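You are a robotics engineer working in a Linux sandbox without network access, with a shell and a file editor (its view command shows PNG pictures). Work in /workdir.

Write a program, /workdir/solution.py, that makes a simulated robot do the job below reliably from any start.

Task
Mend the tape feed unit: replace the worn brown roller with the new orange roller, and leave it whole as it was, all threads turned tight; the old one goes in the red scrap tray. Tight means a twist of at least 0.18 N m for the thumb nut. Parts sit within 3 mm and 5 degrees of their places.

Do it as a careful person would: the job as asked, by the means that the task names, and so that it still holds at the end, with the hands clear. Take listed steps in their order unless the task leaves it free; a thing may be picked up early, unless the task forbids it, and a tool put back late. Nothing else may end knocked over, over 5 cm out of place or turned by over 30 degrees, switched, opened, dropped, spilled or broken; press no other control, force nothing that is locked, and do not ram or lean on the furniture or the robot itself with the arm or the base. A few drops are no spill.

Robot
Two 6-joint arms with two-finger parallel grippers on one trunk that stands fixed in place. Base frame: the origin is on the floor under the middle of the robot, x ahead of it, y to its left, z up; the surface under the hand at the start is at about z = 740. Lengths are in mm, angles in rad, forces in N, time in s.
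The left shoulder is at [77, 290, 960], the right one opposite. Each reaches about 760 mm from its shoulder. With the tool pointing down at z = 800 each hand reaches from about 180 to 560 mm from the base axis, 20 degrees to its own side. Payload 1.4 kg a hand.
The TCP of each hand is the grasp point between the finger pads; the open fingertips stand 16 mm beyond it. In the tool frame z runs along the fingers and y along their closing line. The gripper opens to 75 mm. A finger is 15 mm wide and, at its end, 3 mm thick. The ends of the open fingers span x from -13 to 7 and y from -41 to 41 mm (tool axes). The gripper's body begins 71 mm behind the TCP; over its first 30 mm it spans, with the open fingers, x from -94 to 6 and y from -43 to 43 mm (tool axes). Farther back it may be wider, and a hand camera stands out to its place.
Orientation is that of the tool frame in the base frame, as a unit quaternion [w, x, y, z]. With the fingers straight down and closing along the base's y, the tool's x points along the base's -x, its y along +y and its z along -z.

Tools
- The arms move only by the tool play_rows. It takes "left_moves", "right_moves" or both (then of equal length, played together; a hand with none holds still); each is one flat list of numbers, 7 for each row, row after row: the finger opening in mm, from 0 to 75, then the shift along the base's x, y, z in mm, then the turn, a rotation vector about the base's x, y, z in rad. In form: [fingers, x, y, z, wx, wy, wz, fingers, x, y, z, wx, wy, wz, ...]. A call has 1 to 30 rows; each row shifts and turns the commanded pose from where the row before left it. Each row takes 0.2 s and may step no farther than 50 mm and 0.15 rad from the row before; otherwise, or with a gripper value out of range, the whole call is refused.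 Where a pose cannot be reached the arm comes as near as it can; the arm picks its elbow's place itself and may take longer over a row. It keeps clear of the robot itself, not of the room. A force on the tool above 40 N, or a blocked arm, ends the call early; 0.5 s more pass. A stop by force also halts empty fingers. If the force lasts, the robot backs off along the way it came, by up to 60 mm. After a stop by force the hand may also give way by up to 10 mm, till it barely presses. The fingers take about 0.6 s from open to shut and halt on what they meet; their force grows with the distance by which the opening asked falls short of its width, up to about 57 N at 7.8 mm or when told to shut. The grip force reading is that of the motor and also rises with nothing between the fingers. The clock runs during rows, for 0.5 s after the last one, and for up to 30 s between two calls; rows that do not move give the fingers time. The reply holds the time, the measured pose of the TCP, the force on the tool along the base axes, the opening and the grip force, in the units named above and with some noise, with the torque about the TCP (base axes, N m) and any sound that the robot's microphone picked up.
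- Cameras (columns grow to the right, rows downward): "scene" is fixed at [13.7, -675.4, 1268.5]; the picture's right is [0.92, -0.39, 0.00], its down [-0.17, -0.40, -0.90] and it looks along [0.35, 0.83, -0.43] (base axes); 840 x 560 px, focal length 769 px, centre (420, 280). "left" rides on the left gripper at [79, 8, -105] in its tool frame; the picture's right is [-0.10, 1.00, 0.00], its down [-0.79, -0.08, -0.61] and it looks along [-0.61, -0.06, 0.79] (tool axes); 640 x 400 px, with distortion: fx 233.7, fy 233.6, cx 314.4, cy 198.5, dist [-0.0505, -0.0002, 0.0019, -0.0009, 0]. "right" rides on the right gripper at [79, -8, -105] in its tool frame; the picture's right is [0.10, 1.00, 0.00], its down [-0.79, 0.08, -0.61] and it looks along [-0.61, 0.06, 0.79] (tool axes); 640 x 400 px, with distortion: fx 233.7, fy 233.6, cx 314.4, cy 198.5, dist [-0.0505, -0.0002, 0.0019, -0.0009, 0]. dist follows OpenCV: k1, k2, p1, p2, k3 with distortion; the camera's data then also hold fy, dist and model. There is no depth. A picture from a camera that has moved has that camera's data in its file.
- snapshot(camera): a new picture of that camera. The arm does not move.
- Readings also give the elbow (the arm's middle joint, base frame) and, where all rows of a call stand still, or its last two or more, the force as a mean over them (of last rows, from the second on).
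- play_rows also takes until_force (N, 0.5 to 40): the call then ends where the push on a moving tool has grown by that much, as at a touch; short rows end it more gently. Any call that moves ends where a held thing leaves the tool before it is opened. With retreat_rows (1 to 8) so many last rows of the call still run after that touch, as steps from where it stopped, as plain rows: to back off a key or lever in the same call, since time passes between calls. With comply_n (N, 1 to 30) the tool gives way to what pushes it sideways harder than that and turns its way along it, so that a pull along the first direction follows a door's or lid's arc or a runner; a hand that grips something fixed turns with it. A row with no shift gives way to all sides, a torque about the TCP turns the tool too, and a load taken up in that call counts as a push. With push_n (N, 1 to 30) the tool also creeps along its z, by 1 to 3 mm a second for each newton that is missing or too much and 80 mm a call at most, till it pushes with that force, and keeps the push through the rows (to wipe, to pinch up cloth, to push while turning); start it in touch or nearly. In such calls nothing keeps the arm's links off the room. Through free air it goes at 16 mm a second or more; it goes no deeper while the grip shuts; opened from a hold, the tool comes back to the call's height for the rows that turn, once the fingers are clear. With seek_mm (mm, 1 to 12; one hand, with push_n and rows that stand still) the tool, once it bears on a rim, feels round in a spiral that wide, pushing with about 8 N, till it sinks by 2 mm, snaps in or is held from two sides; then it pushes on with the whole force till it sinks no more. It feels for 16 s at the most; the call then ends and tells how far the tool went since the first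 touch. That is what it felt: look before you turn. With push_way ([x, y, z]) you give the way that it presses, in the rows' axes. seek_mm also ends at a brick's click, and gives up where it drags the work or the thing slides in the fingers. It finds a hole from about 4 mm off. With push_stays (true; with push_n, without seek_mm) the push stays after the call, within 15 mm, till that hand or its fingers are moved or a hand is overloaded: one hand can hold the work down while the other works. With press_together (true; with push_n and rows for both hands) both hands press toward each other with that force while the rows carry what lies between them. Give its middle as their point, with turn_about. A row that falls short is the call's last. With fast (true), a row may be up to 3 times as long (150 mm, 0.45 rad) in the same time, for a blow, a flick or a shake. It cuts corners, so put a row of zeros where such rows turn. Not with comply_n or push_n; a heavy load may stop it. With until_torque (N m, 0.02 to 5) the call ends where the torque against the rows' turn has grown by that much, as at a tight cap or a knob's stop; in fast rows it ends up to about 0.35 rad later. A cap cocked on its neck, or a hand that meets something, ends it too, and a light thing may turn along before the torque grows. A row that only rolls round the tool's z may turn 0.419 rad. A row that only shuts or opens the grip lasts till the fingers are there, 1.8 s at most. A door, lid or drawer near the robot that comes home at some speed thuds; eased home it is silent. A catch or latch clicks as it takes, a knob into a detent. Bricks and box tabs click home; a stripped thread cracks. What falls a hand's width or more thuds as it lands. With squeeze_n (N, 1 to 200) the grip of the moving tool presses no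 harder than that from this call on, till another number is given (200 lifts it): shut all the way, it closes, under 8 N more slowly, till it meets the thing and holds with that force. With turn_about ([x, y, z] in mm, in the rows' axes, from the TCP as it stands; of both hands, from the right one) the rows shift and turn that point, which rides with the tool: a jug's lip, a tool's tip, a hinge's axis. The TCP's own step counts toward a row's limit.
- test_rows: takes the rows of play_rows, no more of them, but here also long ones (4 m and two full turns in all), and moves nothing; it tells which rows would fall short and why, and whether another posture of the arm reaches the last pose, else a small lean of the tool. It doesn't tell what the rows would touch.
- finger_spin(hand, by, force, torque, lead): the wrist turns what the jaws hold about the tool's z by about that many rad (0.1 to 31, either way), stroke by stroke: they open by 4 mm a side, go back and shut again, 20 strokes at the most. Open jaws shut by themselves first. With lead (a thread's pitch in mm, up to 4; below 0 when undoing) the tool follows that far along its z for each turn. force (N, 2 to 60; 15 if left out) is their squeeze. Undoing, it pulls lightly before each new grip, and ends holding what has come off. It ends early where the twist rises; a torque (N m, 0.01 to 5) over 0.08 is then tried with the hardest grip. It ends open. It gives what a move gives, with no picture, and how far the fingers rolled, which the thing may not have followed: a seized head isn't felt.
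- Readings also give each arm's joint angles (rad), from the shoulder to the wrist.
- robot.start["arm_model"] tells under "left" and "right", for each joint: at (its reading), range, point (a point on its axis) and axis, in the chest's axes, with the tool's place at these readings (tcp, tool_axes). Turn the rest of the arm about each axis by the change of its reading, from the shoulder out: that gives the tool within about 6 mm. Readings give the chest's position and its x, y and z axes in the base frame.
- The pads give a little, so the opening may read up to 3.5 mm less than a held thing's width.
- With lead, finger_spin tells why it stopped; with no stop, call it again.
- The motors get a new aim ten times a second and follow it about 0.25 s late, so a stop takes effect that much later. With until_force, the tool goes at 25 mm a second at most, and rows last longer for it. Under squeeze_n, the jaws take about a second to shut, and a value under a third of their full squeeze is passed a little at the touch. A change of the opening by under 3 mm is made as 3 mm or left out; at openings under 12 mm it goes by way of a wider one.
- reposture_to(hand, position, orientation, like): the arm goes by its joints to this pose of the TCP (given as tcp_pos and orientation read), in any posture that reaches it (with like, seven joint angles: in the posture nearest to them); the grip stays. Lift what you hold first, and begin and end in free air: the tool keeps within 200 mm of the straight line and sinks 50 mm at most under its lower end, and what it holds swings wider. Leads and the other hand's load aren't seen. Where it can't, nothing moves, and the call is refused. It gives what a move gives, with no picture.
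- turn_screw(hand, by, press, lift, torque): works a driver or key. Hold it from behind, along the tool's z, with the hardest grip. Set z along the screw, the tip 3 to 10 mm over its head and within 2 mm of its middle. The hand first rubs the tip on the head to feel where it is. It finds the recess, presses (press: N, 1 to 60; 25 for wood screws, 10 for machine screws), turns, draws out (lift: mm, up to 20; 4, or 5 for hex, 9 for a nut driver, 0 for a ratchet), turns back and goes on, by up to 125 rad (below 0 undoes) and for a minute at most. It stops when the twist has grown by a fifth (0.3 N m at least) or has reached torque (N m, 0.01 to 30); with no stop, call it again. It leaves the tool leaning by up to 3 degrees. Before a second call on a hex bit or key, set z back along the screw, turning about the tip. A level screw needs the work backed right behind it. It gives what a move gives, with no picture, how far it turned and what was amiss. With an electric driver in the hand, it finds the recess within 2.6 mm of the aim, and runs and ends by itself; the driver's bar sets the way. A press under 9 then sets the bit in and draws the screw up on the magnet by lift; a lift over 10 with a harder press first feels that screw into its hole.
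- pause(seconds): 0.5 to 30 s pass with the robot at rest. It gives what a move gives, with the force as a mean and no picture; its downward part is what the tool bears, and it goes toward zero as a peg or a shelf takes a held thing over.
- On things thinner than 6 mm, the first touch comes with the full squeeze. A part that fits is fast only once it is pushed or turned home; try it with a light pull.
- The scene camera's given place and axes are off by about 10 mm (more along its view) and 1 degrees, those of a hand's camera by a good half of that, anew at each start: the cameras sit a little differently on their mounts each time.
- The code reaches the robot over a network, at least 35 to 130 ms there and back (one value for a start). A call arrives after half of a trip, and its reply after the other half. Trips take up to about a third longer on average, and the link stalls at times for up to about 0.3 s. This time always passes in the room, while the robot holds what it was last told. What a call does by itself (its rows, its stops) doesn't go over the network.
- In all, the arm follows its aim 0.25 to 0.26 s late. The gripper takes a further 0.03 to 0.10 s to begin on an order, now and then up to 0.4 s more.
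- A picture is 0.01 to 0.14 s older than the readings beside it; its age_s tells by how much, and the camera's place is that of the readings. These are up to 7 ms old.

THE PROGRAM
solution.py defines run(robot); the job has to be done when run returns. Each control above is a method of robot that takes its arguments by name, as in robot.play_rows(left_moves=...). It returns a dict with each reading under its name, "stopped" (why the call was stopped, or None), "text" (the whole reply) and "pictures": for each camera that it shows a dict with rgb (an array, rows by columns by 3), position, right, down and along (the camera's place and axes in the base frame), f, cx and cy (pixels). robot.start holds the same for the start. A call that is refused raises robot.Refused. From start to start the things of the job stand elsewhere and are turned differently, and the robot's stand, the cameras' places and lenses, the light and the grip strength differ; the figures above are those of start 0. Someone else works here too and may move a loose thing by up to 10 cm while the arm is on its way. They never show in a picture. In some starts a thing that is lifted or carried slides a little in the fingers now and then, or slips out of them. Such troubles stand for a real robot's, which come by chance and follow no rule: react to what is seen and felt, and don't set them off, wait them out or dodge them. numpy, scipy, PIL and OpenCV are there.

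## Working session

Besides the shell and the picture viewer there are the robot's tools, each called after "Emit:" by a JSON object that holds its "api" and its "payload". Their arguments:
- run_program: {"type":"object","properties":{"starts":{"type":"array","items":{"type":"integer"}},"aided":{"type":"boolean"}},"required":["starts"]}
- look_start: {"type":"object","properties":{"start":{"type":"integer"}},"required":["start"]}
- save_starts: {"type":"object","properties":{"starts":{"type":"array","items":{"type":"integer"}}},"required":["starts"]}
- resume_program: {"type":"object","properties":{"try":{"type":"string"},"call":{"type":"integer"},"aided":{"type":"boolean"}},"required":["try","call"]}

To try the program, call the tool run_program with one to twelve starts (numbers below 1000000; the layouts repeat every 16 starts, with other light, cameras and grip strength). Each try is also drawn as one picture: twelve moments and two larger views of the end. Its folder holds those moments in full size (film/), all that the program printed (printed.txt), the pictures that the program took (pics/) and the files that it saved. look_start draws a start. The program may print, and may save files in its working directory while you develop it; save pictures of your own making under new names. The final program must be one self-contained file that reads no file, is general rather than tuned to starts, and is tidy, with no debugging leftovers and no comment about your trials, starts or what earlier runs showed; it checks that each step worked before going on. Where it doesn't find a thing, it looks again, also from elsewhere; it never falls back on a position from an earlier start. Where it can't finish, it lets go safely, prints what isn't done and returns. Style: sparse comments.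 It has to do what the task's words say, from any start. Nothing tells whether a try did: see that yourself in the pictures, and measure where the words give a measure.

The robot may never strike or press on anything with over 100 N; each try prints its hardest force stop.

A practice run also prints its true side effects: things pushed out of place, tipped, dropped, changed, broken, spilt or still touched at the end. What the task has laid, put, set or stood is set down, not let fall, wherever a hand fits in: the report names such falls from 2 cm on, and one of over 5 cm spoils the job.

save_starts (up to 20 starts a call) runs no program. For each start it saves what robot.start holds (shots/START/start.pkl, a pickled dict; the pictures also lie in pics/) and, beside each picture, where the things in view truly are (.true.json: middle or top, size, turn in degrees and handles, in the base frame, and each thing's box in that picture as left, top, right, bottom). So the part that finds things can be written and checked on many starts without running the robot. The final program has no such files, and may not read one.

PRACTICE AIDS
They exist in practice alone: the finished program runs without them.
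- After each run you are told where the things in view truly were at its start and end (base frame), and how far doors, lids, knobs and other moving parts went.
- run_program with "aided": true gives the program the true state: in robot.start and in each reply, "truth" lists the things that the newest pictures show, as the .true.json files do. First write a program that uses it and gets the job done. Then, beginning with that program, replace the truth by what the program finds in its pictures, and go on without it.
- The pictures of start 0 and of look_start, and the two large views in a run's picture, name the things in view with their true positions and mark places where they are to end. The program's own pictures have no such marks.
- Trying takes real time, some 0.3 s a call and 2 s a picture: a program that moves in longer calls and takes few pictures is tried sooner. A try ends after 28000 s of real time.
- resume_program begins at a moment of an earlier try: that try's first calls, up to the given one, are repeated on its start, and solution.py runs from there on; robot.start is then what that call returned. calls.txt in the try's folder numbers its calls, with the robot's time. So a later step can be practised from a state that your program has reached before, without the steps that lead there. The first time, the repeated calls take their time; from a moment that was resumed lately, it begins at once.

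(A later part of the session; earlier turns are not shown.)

View /workdir/view/all_scene_0.png

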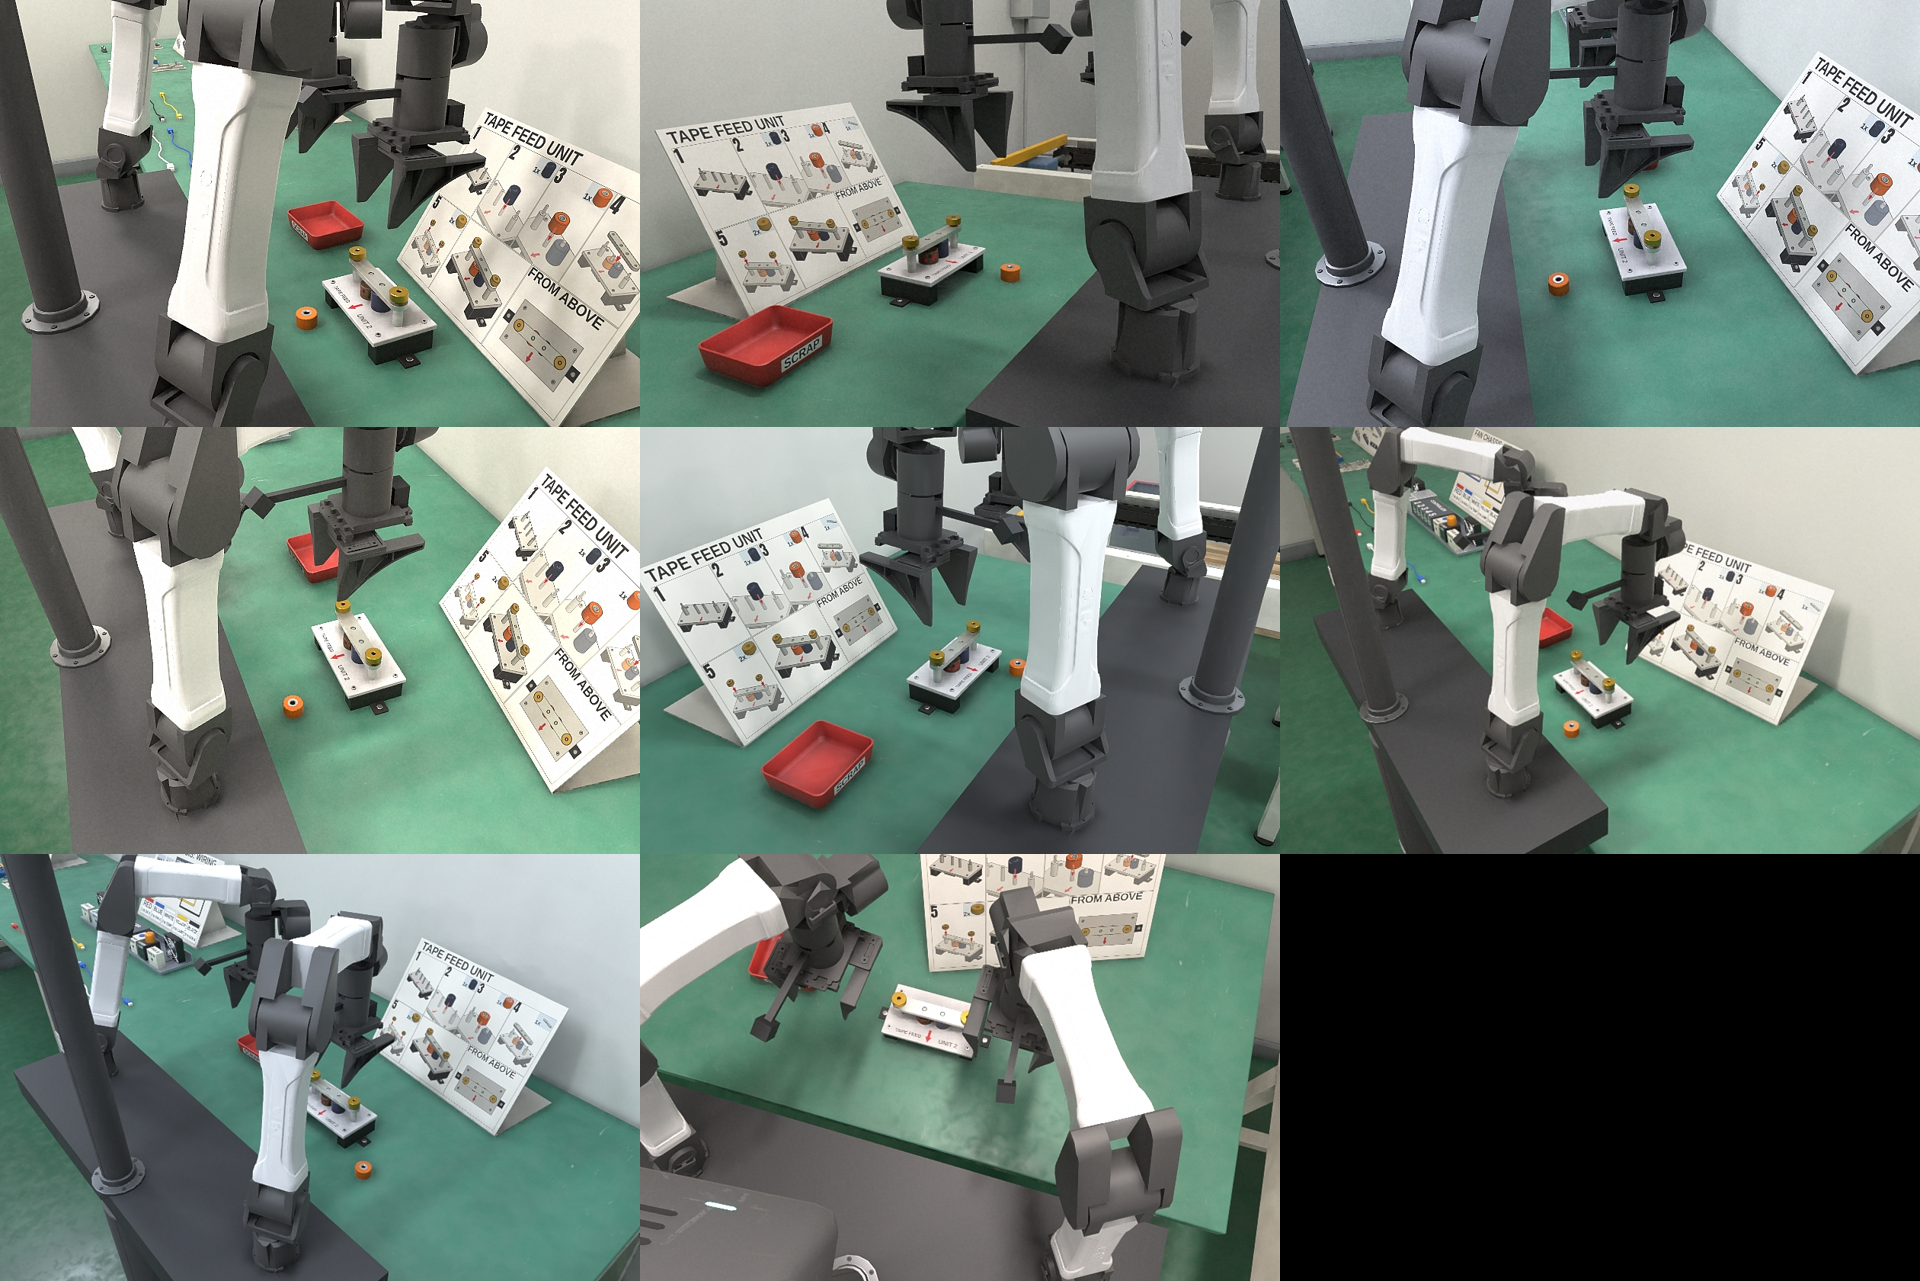

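View /workdir/view/all_right_0.png

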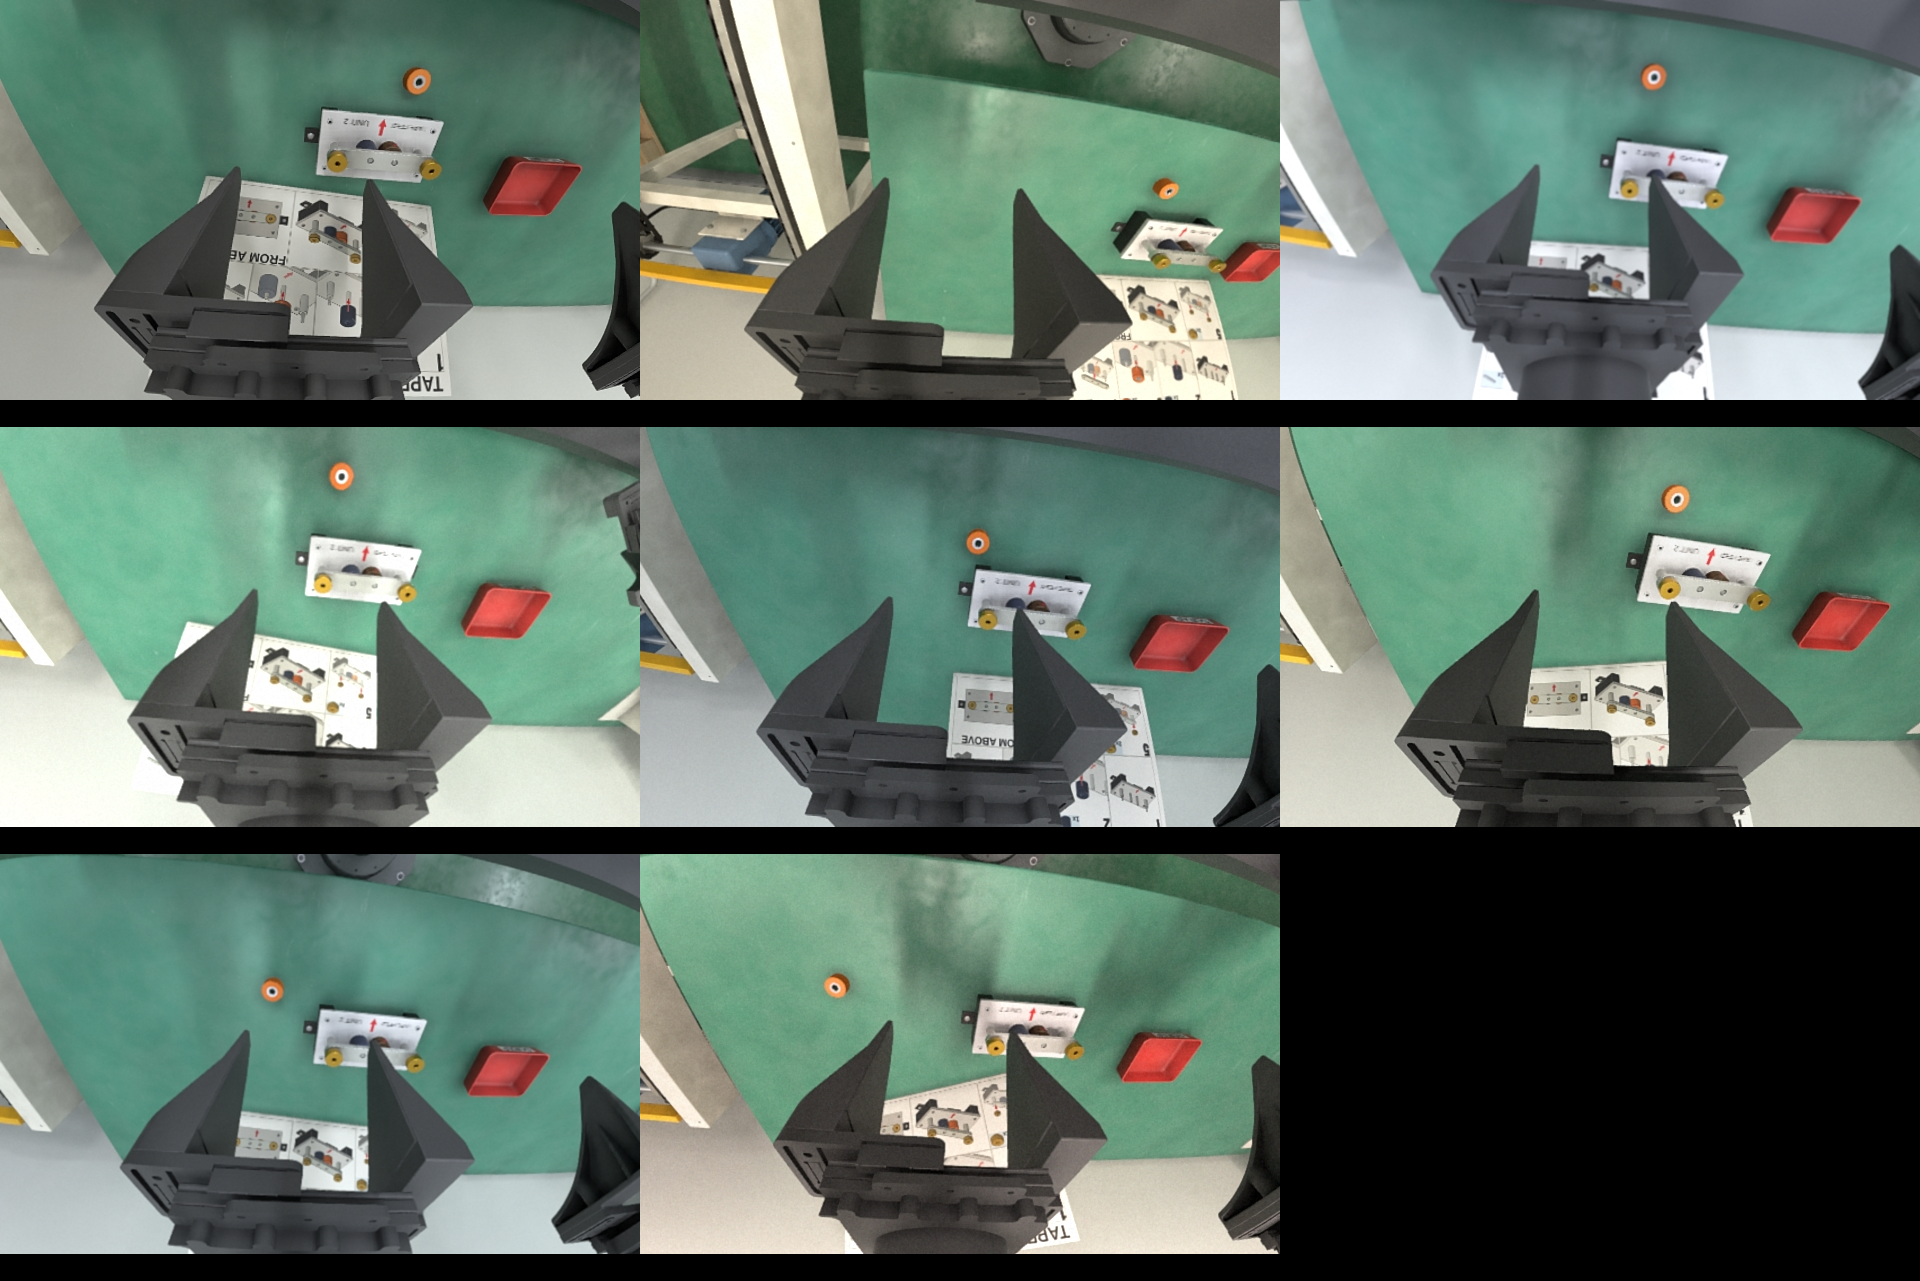

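```bash
cd /workdir; python3 -c "
from PIL import Image
import pickle, numpy as np
d=pickle.load(open('shots/1/start.pkl','rb'))
im=Image.fromarray(d['pictures']['scene']['rgb'])
im.crop((0,120,520,520)).resize((1560,1200),Image.BICUBIC).save('view/a.png')
for s in range(16):
    d=pickle.load(open(f'shots/{s}/start.pkl','rb'))
    from scipy.spatial.transform import Rotation as R
    print(s, d['left_tcp_pos'], d['right_tcp_pos'], d['chest position'], d['right_orientation'])
    for h in ['left','right']:
        p=d['pictures'][h]; q=d[h+'_orientation']; Rm=R.from_quat(q[1:]+q[:1]).as_matrix()
        print('   ',h, np.round(Rm.T@(p['position']-d[h+'_tcp_pos']),1), np.round(Rm.T@p['along'],3), np.round(Rm.T@p['right'],3),p['f'],p['fy'],p['cx'],p['cy'],p['dist'],p['model'],p['rgb'].shape)
    p=d['pictures']['scene']; print('    scene',p['position'],p['f'],p['rgb'].shape, p.get('dist'))
"
```

```text
0 [308.4, 127.3, 993.6] [307.2, -134.4, 993.2] [-0.1, 0.1, 959.7] [0.004, -0.003, 1.0, 0.0]
    left [  77.9    7.6 -105. ] [-0.609 -0.058  0.791] [-0.094  0.996  0.   ] 233.7 233.6 314.4 198.5 [-0.0505 -0.0002  0.0019 -0.0009  0.    ] radial (400, 640, 3)
    right [  79.3   -7.4 -103.9] [-0.609  0.06   0.791] [0.098 0.995 0.   ] 233.7 233.6 314.4 198.5 [-0.0505 -0.0002  0.0019 -0.0009  0.    ] radial (400, 640, 3)
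    scene [  13.7 -675.4 1268.5] 769.3 (560, 840, 3) None
1 [290.9, 162.8, 993.5] [274.4, -441.7, 990.5] [0.1, 0.1, 960.0] [0.0, 0.002, 1.0, -0.004]
    left [  79.9    7.9 -104.8] [-0.609 -0.059  0.791] [-0.097  0.995  0.   ] 233.7 233.6 314.4 198.5 [-0.0505 -0.0002  0.0019 -0.0009  0.    ] radial (400, 640, 3)
    right [  78.9   -8.2 -103.9] [-0.608  0.06   0.791] [0.099 0.995 0.   ] 233.7 233.6 314.4 198.5 [-0.0505 -0.0002  0.0019 -0.0009  0.    ] radial (400, 640, 3)
    scene [ -25.3  756.2 1109.6] 760.5 (560, 840, 3) None
2 [307.0, 248.3, 993.2] [271.2, -33.1, 993.7] [-0.2, 0.0, 960.1] [0.0, -0.002, 1.0, 0.005]
    left [  78.9    7.2 -104.9] [-0.609 -0.062  0.791] [-0.099  0.995  0.001] 233.7 233.6 314.4 198.5 [-0.0505 -0.0002  0.0019 -0.0009  0.    ] radial (400, 640, 3)
    right [  78.7   -7.5 -103.6] [-0.61   0.058  0.79 ] [0.096 0.995 0.001] 233.7 233.6 314.4 198.5 [-0.0505 -0.0002  0.0019 -0.0009  0.    ] radial (400, 640, 3)
    scene [ 156.9 -635.5 1364.3] 760.9 (560, 840, 3) None
3 [240.1, 221.9, 848.4] [291.1, -163.3, 1021.5] [-0.1, -0.2, 960.1] [0.0, -0.002, 1.0, 0.004]
    left [  78.7    7.3 -105. ] [-0.61  -0.061  0.79 ] [-0.099  0.995  0.001] 233.7 233.6 314.4 198.5 [-0.0505 -0.0002  0.0019 -0.0009  0.    ] radial (400, 640, 3)
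    right [  78.7   -7.4 -104.2] [-0.609  0.057  0.791] [0.095 0.995 0.001] 233.7 233.6 314.4 198.5 [-0.0505 -0.0002  0.0019 -0.0009  0.    ] radial (400, 640, 3)
    scene [  89.8 -703.1 1457.2] 769.3 (560, 840, 3) None
4 [284.7, 176.8, 993.4] [260.9, -85.1, 993.4] [-0.1, -0.0, 960.0] [0.003, -0.002, 1.0, 0.0]
    left [  79.1    8.4 -104.9] [-0.609 -0.059  0.791] [-0.096  0.995  0.   ] 233.7 233.6 314.4 198.5 [-0.0505 -0.0002  0.0019 -0.0009  0.    ] radial (400, 640, 3)
    right [  79.5   -8.2 -103.8] [-0.609  0.059  0.791] [0.097 0.995 0.001] 233.7 233.6 314.4 198.5 [-0.0505 -0.0002  0.0019 -0.0009  0.    ] radial (400, 640, 3)
    scene [ -69.1  718.3 1315.4] 720.3 (560, 840, 3) None
5 [265.7, 67.3, 993.0] [313.6, -239.8, 993.3] [0.2, 0.2, 959.9] [0.002, -0.002, 1.0, 0.003]
    left [  78.5    6.3 -105.3] [-0.609 -0.06   0.791] [-0.098  0.995  0.   ] 233.7 233.6 314.4 198.5 [-0.0505 -0.0002  0.0019 -0.0009  0.    ] radial (400, 640, 3)
    right [  78.8   -7.2 -103.8] [-0.609  0.059  0.791] [0.096 0.995 0.   ] 233.7 233.6 314.4 198.5 [-0.0505 -0.0002  0.0019 -0.0009  0.    ] radial (400, 640, 3)
    scene [-195.  -942.6 1574. ] 769.3 (560, 840, 3) None
6 [314.1, 114.2, 993.5] [303.3, -140.2, 993.2] [-0.3, -0.0, 960.1] [0.002, -0.002, 1.0, 0.003]
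    left [  79.1    8.9 -104.9] [-0.607 -0.062  0.792] [-0.098  0.995  0.002] 233.7 233.6 314.4 198.5 [-0.0505 -0.0002  0.0019 -0.0009  0.    ] radial (400, 640, 3)
    right [  79.4   -8.4 -104.1] [-0.608  0.06   0.792] [ 0.097  0.995 -0.001] 233.7 233.6 314.4 198.5 [-0.0505 -0.0002  0.0019 -0.0009  0.    ] radial (400, 640, 3)
    scene [-241.7 -745.8 1584.3] 769.3 (560, 840, 3) None
7 [304.0, 136.7, 1013.5] [309.1, -126.0, 993.5] [0.1, 0.1, 960.3] [0.001, -0.003, 1.0, 0.003]
    left [  79.8    8.5 -105.3] [-0.608 -0.058  0.791] [-0.097  0.995 -0.001] 233.7 233.6 314.4 198.5 [-0.0505 -0.0002  0.0019 -0.0009  0.    ] radial (400, 640, 3)
    right [  78.9   -8.  -104. ] [-0.609  0.061  0.791] [ 0.096  0.995 -0.003] 233.7 233.6 314.4 198.5 [-0.0505 -0.0002  0.0019 -0.0009  0.    ] radial (400, 640, 3)
    scene [  51.8 -129.1 1755. ] 765.8 (560, 840, 3) None
8 [315.4, 108.3, 993.8] [317.9, -233.3, 993.4] [0.0, -0.0, 959.9] [0.0, -0.003, 1.0, 0.004]
    left [  80.4    7.6 -104.8] [-0.609 -0.061  0.791] [-0.097  0.995  0.002] 233.7 233.6 314.4 198.5 [-0.0505 -0.0002  0.0019 -0.0009  0.    ] radial (400, 640, 3)
    right [  78.6   -7.7 -103.6] [-0.609  0.056  0.791] [0.095 0.996 0.002] 233.7 233.6 314.4 198.5 [-0.0505 -0.0002  0.0019 -0.0009  0.    ] radial (400, 640, 3)
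    scene [  -89.1 -1153.   1151. ] 769.3 (560, 840, 3) None
9 [314.6, 110.1, 993.6] [283.9, -175.0, 993.0] [-0.1, 0.0, 960.0] [0.0, -0.002, 1.0, 0.004]
    left [  78.     7.2 -105. ] [-0.608 -0.061  0.792] [-0.1    0.995  0.   ] 233.7 233.6 314.4 198.5 [-0.0505 -0.0002  0.0019 -0.0009  0.    ] radial (400, 640, 3)
    right [  79.3   -7.2 -104.2] [-0.609  0.057  0.791] [0.095 0.995 0.002] 233.7 233.6 314.4 198.5 [-0.0505 -0.0002  0.0019 -0.0009  0.    ] radial (400, 640, 3)
    scene [  59.7   -4.  1779.6] 716.7 (560, 840, 3) None
10 [263.3, 78.8, 993.2] [294.8, -156.0, 993.5] [-0.0, -0.0, 960.1] [0.001, -0.002, 1.0, 0.003]
    left [  78.3    7.4 -105. ] [-0.61  -0.059  0.79 ] [-0.098  0.995 -0.001] 233.7 233.6 314.4 198.5 [-0.0505 -0.0002  0.0019 -0.0009  0.    ] radial (400, 640, 3)
    right [  79.2   -7.3 -103.8] [-0.608  0.059  0.791] [ 0.097  0.995 -0.   ] 233.7 233.6 314.4 198.5 [-0.0505 -0.0002  0.0019 -0.0009  0.    ] radial (400, 640, 3)
    scene [ 156.3  796.3 1131.8] 692.8 (560, 840, 3) None
11 [312.3, 113.6, 993.7] [294.7, -157.8, 993.5] [0.2, 0.1, 960.2] [-0.001, -0.003, 1.0, -0.003]
    left [  78.3    8.  -104.8] [-0.61  -0.059  0.791] [-0.095  0.995  0.001] 233.7 233.6 314.4 198.5 [-0.0505 -0.0002  0.0019 -0.0009  0.    ] radial (400, 640, 3)
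    right [  81.3   -7.9 -103. ] [-0.609  0.06   0.791] [0.099 0.995 0.001] 233.7 233.6 314.4 198.5 [-0.0505 -0.0002  0.0019 -0.0009  0.    ] radial (400, 640, 3)
    scene [  53.2 -662.6 1331.1] 769.3 (560, 840, 3) None
12 [270.8, 42.5, 993.3] [341.8, -240.7, 993.2] [-0.0, 0.0, 960.0] [0.001, -0.001, 1.0, 0.003]
    left [  78.5    7.7 -105.1] [-0.609 -0.059  0.791] [-0.097  0.995 -0.   ] 233.7 233.6 314.4 198.5 [-0.0505 -0.0002  0.0019 -0.0009  0.    ] radial (400, 640, 3)
    right [  79.8   -7.6 -104. ] [-0.609  0.06   0.791] [ 0.098  0.995 -0.001] 233.7 233.6 314.4 198.5 [-0.0505 -0.0002  0.0019 -0.0009  0.    ] radial (400, 640, 3)
    scene [  -77.3 -1043.9  1281.2] 769.3 (560, 840, 3) None
13 [269.8, 42.1, 993.5] [326.2, -222.6, 993.3] [-0.1, -0.0, 960.1] [0.002, -0.002, 1.0, 0.003]
    left [  79.5    8.8 -104.8] [-0.61 -0.06  0.79] [-0.098  0.995  0.   ] 233.7 233.6 314.4 198.5 [-0.0505 -0.0002  0.0019 -0.0009  0.    ] radial (400, 640, 3)
    right [  79.2   -8.2 -104.3] [-0.61   0.059  0.79 ] [0.097 0.995 0.001] 233.7 233.6 314.4 198.5 [-0.0505 -0.0002  0.0019 -0.0009  0.    ] radial (400, 640, 3)
    scene [ 207.3  487.8 1535. ] 685.3 (560, 840, 3) None
14 [293.5, 158.7, 993.3] [253.1, -100.9, 1031.6] [-0.0, -0.1, 960.1] [0.001, -0.002, 1.0, 0.004]
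    left [  79.1    6.6 -105. ] [-0.61  -0.058  0.79 ] [-0.094  0.996  0.001] 233.7 233.6 314.4 198.5 [-0.0505 -0.0002  0.0019 -0.0009  0.    ] radial (400, 640, 3)
    right [  78.9   -7.4 -104. ] [-0.608  0.061  0.791] [ 0.099  0.995 -0.001] 233.7 233.6 314.4 198.5 [-0.0505 -0.0002  0.0019 -0.0009  0.    ] radial (400, 640, 3)
    scene [ 134.3 -705.1 1359.3] 769.3 (560, 840, 3) None
15 [333.4, 211.8, 993.3] [268.2, -49.9, 993.7] [0.0, 0.1, 959.9] [-0.001, -0.002, 1.0, 0.003]
    left [  78.6    9.  -105. ] [-0.61 -0.06  0.79] [-0.096  0.995  0.002] 233.7 233.6 314.4 198.5 [-0.0505 -0.0002  0.0019 -0.0009  0.    ] radial (400, 640, 3)
    right [  79.5   -8.  -103.7] [-0.61   0.059  0.791] [0.097 0.995 0.001] 233.7 233.6 314.4 198.5 [-0.0505 -0.0002  0.0019 -0.0009  0.    ] radial (400, 640, 3)
    scene [  50.5 -892.5 1547.7] 769.3 (560, 840, 3) None
```

View /workdir/view/a.png

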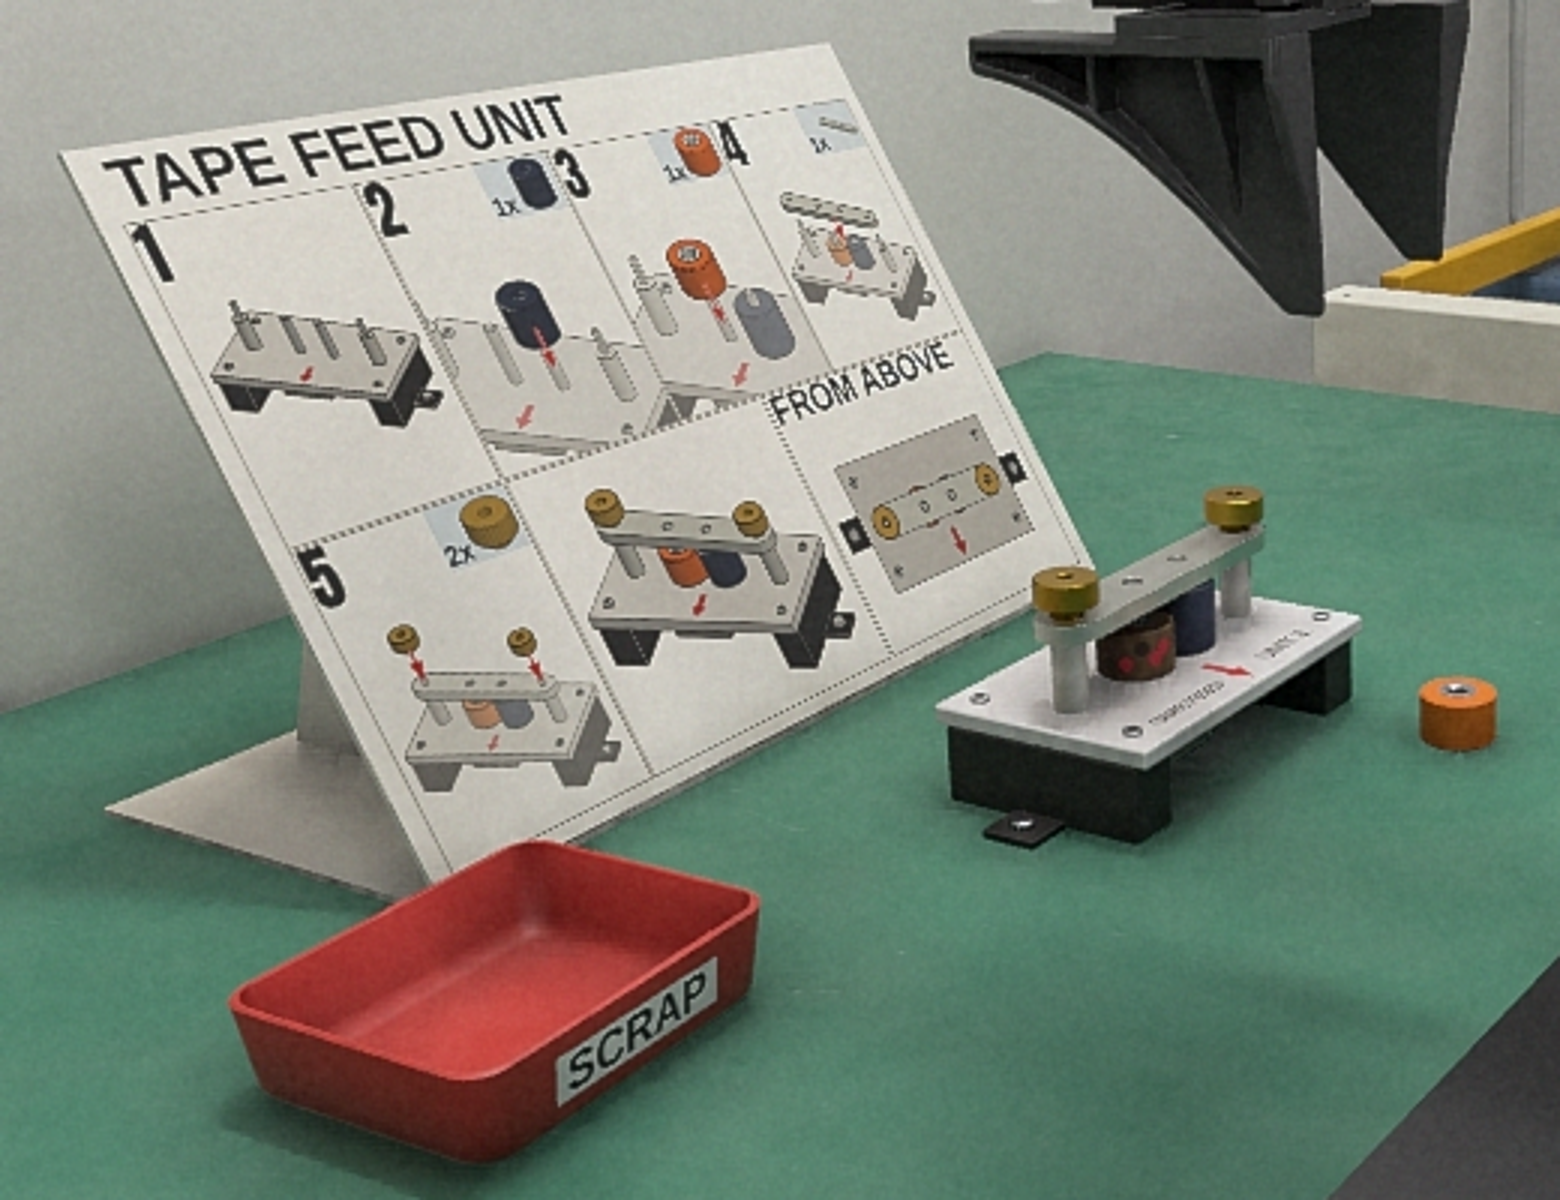

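```bash
cd /workdir; mkdir -p dev; cat > dev/kin.py <<'EOF'
import numpy as np, pickle
from scipy.spatial.transform import Rotation as Rot
from scipy.optimize import least_squares
IDX=[0,1,3,4,5,6]
class Arm:
    def __init__(s, m):
        s.at=np.array(m['at'])[IDX]; s.rng=np.array(m['range'])[IDX]
        s.pt=np.array(m['point'])[IDX]+[0,0,960]; s.ax=np.array(m['axis'])[IDX]
        s.ax/=np.linalg.norm(s.ax,axis=1)[:,None]
        s.p0=np.array(m['tcp'])+[0,0,960.]; s.R0=Rot.from_matrix(np.array(m['tool_axes']).T).as_matrix()
    def fk(s,q):
        R=np.eye(3); t=np.zeros(3)
        for i in range(6):
            Ri=Rot.from_rotvec(s.ax[i]*(q[i]-s.at[i])).as_matrix()
            t=t+R@(s.pt[i]-Ri@s.pt[i]); R=R@Ri
        return R@s.p0+t, R@s.R0
    def ik(s,p,R):
        def f(q):
            a,b=s.fk(q); return np.r_[a-p,200*Rot.from_matrix(b@R.T).as_rotvec()]
        r=least_squares(f,s.at,bounds=(s.rng[:,0],s.rng[:,1]))
        return r.x,np.linalg.norm(r.fun)
def down(yaw):
    return Rot.from_rotvec([0,0,yaw]).as_matrix()@np.diag([-1.,1,-1])
if __name__=='__main__':
    d=pickle.load(open('shots/0/start.pkl','rb'))
    A={h:Arm(d['arm_model'][h]) for h in ['left','right']}
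    np.set_printoptions(precision=2,suppress=True,linewidth=200)
    for p in [(467,-49,830),(467,-25,830),(467,75,830),(467,30,795),(467,13,814),(467,-70,795),(467,-87,814),(417,25,830),(417,-20,795),(367,1,830),(367,-25,830)]:
        for h in A:
            out=[]
            for yaw in range(-180,180,30):
                q,e=A[h].ik(np.array(p,float),down(np.radians(yaw)))
                if e<0.5: out.append(f'{yaw}:{q[2]:.2f}')
            print(p,h,' '.join(out))
EOF
python3 dev/kin.py
```

```text
(467, -49, 830) left -150:0.37
(467, -49, 830) right -90:1.26 -60:1.07 -30:0.84 0:0.59 30:0.42 60:0.56 90:0.81 120:1.05 150:1.24
(467, -25, 830) left -150:0.76 60:0.59
(467, -25, 830) right -60:0.96 -30:0.67 90:0.57 120:0.89 150:1.12
(467, 75, 830) left -150:1.36 -120:1.18 -90:0.99 -60:0.81 -30:0.72 0:0.80 30:0.97 60:1.17 90:1.34
(467, 75, 830) right 
(467, 30, 795) left -150:1.21 -120:1.00 -90:0.75 -60:0.44 0:0.52 30:0.81 60:1.06
(467, 30, 795) right -60:0.67 150:0.81
(467, 13, 814) left -150:1.09 -120:0.84 -90:0.45 30:0.62 60:0.94
(467, 13, 814) right -60:0.77 120:0.56 150:0.91
(467, -70, 795) left 
(467, -70, 795) right -90:1.38 -60:1.21 -30:1.02 0:0.85 30:0.78 60:0.86 90:1.03 120:1.22 150:1.39
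(467, -87, 814) left 
(467, -87, 814) right -90:1.41 -60:1.24 -30:1.06 0:0.90 30:0.85 60:0.92 90:1.08 120:1.27 150:1.43
(417, 25, 830) left -150:1.41 -120:1.25 -90:1.08 -60:0.95 -30:0.92 0:1.00 30:1.16 60:1.33
(417, 25, 830) right -60:1.11 -30:0.87 0:0.59 60:0.26 90:0.65 120:0.92 150:1.14
(417, -20, 795) left -150:1.23 -120:1.03 -90:0.81 -60:0.62 -30:0.59 0:0.76 30:0.99 60:1.19
(417, -20, 795) right -60:1.37 -30:1.20 0:1.04 30:0.96 60:0.99 90:1.11 120:1.28 150:1.44
(367, 1, 830) left -150:1.52 -120:1.37 -90:1.23 -60:1.15 -30:1.14 0:1.23 30:1.37 60:1.52
(367, 1, 830) right -60:1.51 -30:1.36 0:1.22 30:1.13 60:1.13 90:1.22 120:1.36 150:1.51
(367, -25, 830) left -150:1.39 -120:1.22 -90:1.06 -60:0.96 -30:0.97 0:1.08 30:1.24 60:1.41
(367, -25, 830) right -60:1.60 -30:1.46 0:1.34 30:1.27 60:1.28 90:1.36 120:1.49 150:1.63
```

```bash
cd /workdir; cat > solution.py <<'EOF'
import numpy as np, pickle, os
from scipy.spatial.transform import Rotation as Rot
np.set_printoptions(precision=2,suppress=True,linewidth=200)
def down(yaw):
    return Rot.from_rotvec([0,0,yaw]).as_matrix()@np.diag([-1.,1,-1])
def Rq(q): return Rot.from_quat([q[1],q[2],q[3],q[0]]).as_matrix()
LOG=[]
def run(robot):
    print(os.getcwd(), os.listdir('.'), os.path.exists('/workdir/dev/kin.py'))
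    s=robot.start
    print(s['truth'])
    T=s['truth']; T=T['things'] if isinstance(T,dict) else T
    nuts=sorted([t['centre'] for t in T if t['name']=='thumb nut'],key=lambda c:c[1])
    h='right'
    st=dict(p=np.array(s[h+'_tcp_pos']),R=Rq(s[h+'_orientation']),g=75)
    def rep(r,tag):
        p=np.array(r[h+'_tcp_pos']);R=Rq(r[h+'_orientation'])
        print(tag,'t',r['time'],'p',p,'err',p-st['p'],'rot',np.degrees(Rot.from_matrix(R@st['R'].T).as_rotvec()),'F',r[h+'_wrist_force'],r[h+'_wrist_torque'],'g',r[h+'_grip_width'],r[h+'_gripper_force'],r['stopped'],list(r.get('pictures',{})))
        LOG.append((tag,r))
    def go(p,R,g,tag,step=30,still=0):
        d=np.array(p)-st['p']; w=Rot.from_matrix(R@st['R'].T).as_rotvec()
        n=int(max(1,np.ceil(np.linalg.norm(d)/step),np.ceil(np.linalg.norm(w)/0.14)))
        r=robot.play_rows(**{h+'_moves':[float(v) for v in ([g,*(d/n),*(w/n)]*n+[g,0,0,0,0,0,0]*still)]})
        st.update(p=np.array(p,float),R=R,g=g); rep(r,tag); return r
    def snap(tag,c=h):
        r=robot.snapshot(camera=c); LOG.append((tag,r)); return r
    for g in (50,25,0,75):
        r=go(st['p'],st['R'],g,f'grip{g}',still=3); snap(f'sgrip{g}')
    print(r['text']); print(r.keys())
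    n=np.array(nuts[0],float)
    r=go(n+[0,0,90],down(0),75,'above'); print(snap('above')['text'])
    rep(robot.pause(seconds=1),'pause')
    for d in ([1,0,0],[1,0,0],[1,0,0],[1,0,0],[-1,0,0],[-1,0,0],[-1,0,0],[-1,0,0],[-1,0,0],[-1,0,0],[0,1,0],[0,1,0],[0,1,0],[0,1,0],[0,-1,0],[0,-1,0],[0,-1,0],[0,-1,0],[0,0,1],[0,0,1],[0,0,1],[0,0,1],[0,0,-1],[0,0,-1],[0,0,-1],[0,0,-1]):
        go(st['p']+d,st['R'],75,str(d))
    for yaw in (0,45,90):
        go(n+[0,0,50],down(np.radians(yaw)),75,f'yaw{yaw}',still=2); snap(f'yaw{yaw}')
    go(n+[0,62,50],down(np.radians(90)),75,f'mid',still=2); snap('mid')
    go(n+[0,0,50],down(np.radians(45)),75,f'b',still=2)
    go(n+[0,0,15],down(np.radians(45)),60,f'low',step=10,still=2); snap('low'); snap('low_s','scene'); snap('low_l','left')
    pickle.dump(LOG,open('log.pkl','wb'))
EOF
```

```text
(no output)
```

Emit:
{"api": "run_program", "payload": {"starts": [0], "aided": true}}

```text
start 0: the program ran to its end; ended at 43 s after 50 calls; force stops 0; side effects: none; picture: runs/002_start0/film.png
truly, at the start (base frame, mm): blue pinch roller middle [367.0, -53.0, 794.0], turned -90.0 degrees; orange roller middle [273.0, 4.0, 751.0], turned 21.0 degrees; bearing bridge middle [367.0, -37.0, 814.0], turned -90.0 degrees; thumb nut middle [367.0, 25.0, 826.0], turned -90.0 degrees; thumb nut middle [367.0, -99.0, 826.0], turned -90.0 degrees; worn brown roller middle [367.0, -20.0, 791.0], turned -90.0 degrees; red scrap tray inside top [417.0, 263.0, 744.0], turned -87.0 degrees; red scrap tray middle [417.0, 263.0, 757.0], turned -87.0 degrees; leaflet middle [566.0, -110.0, 873.0], turned -94.0 degrees
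truly, at the end (base frame, mm): blue pinch roller middle [367.0, -53.0, 794.0], turned -90.0 degrees; orange roller middle [273.0, 4.0, 751.0], turned 21.0 degrees; bearing bridge middle [367.0, -37.0, 814.0], turned -90.0 degrees; thumb nut middle [367.0, 25.0, 826.0], turned -90.0 degrees; thumb nut middle [367.0, -99.0, 826.0], turned -90.0 degrees; worn brown roller middle [367.0, -20.0, 791.0], turned -90.0 degrees; red scrap tray inside top [417.0, 263.0, 744.0], turned -87.0 degrees; leaflet middle [566.0, -110.0, 873.0], turned -94.0 degrees; red scrap tray middle [417.0, 263.0, 757.0], turned -87.0 degrees
r [ 0.  -0.2  0.4] rot [0.   0.11 0.11] F [-3.0, -2.4, -2.1] [0.0, -0.04, 0.04] g 74.2 0.0 None []
[0, -1, 0] t 23.1 p [365.4 -96.7 916.4] err [0.4 0.3 0.4] rot [0.   0.11 0.  ] F [2.6, 1.1, 0.4] [-0.03, 0.03, 0.04] g 74.2 0.0 None []
[0, -1, 0] t 23.8 p [365.1 -98.6 915.6] err [ 0.1 -0.6 -0.4] rot [-0.11  0.23 -0.11] F [3.7, 3.2, 0.3] [-0.04, 0.0, 0.02] g 74.2 0.2 None []
[0, -1, 0] t 24.6 p [365.  -98.6 915.6] err [ 0.   0.4 -0.4] rot [-0.11  0.23 -0.11] F [4.4, 2.7, -0.4] [-0.04, 0.03, 0.03] g 74.2 0.0 None []
[0, 0, 1] t 25.4 p [364.8 -98.9 915.8] err [-0.2  0.1 -1.2] rot [-0.11  0.23 -0.11] F [4.8, 3.4, 0.4] [0.0, 0.02, 0.02] g 74.2 0.0 None []
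[0, 0, 1] t 26.2 p [364.7 -98.8 916.6] err [-0.3  0.2 -1.4] rot [-0.11  0.23 -0.23] F [3.0, 2.5, -0.4] [-0.01, 0.0, -0.02] g 74.2 0.1 None []
[0, 0, 1] t 27.0 p [365.3 -98.5 917.4] err [ 0.3  0.5 -1.6] rot [-0.11  0.11 -0.11] F [-2.4, -0.9, -2.2] [0.02, -0.01, -0.02] g 74.2 0.1 None []
[0, 0, 1] t 27.8 p [364.9 -98.9 918.4] err [-0.1  0.1 -1.6] rot [-0.11  0.11 -0.11] F [-1.7, -0.2, -1.9] [-0.02, -0.06, -0.04] g 74.2 0.1 None []
[0, 0, -1] t 28.6 p [365.1 -99.  918.4] err [ 0.1  0.  -0.6] rot [-0.11  0.11 -0.23] F [2.3, 1.6, -1.2] [-0.05, -0.06, -0.02] g 74.2 0.0 None []
[0, 0, -1] t 29.4 p [365.1 -99.1 917.9] err [ 0.1 -0.1 -0.1] rot [-0.11  0.11 -0.23] F [3.2, 1.9, 0.9] [-0.02, 0.01, 0.01] g 74.2 0.0 None []
[0, 0, -1] t 30.2 p [364.8 -99.4 916.9] err [-0.2 -0.4 -0.1] rot [-0.11  0.23 -0.23] F [3.1, 2.8, 1.2] [0.01, -0.02, -0.01] g 74.2 0.0 None []
[0, 0, -1] t 31.0 p [364.6 -99.2 916. ] err [-0.4 -0.2  0. ] rot [-0.11  0.23 -0.23] F [2.3, 1.8, 1.2] [-0.03, 0.04, 0.02] g 74.2 0.1 None []
yaw0 t 32.4 p [368.6 -98.9 877.6] err [1.6 0.1 1.6] rot [ 0.   -0.11 -0.46] F [0.2, 0.3, 2.2] [-0.01, 0.02, -0.05] g 74.2 0.0 None []
yaw45 t 34.7 p [367.  -99.1 874.9] err [ 0.  -0.1 -1.1] rot [-0.11 -0.04 -0.44] F [2.1, 2.2, -0.1] [-0.04, -0.04, -0.02] g 74.2 0.1 None []
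yaw90 t 37.0 p [ 366.5 -100.3  875.3] err [-0.5 -1.3 -0.7] rot [-0.24  0.41 -0.49] F [3.8, 3.4, -0.1] [-0.04, 0.03, -0.07] g 74.2 0.0 None []
mid t 38.3 p [368.  -54.7 877.4] err [  1.  -17.7   1.4] rot [ 0.24 -0.08  0.16] F [-3.3, -2.3, -1.0] [0.03, -0.02, 0.03] g 74.2 0.0 None []
b t 40.6 p [ 366.9 -117.3  875.7] err [ -0.1 -18.3  -0.3] rot [-0.33  0.49  0.28] F [5.0, 3.3, 0.6] [0.0, 0.07, 0.04] g 74.2 0.0 None []
low t 42.4 p [ 367.  -116.1  842.5] err [  0.  -17.1   1.5] rot [-0.11 -0.04  0.03] F [-1.9, -2.4, 0.2] [-0.02, 0.03, 0.04] g 60.4 0.0 None []
```

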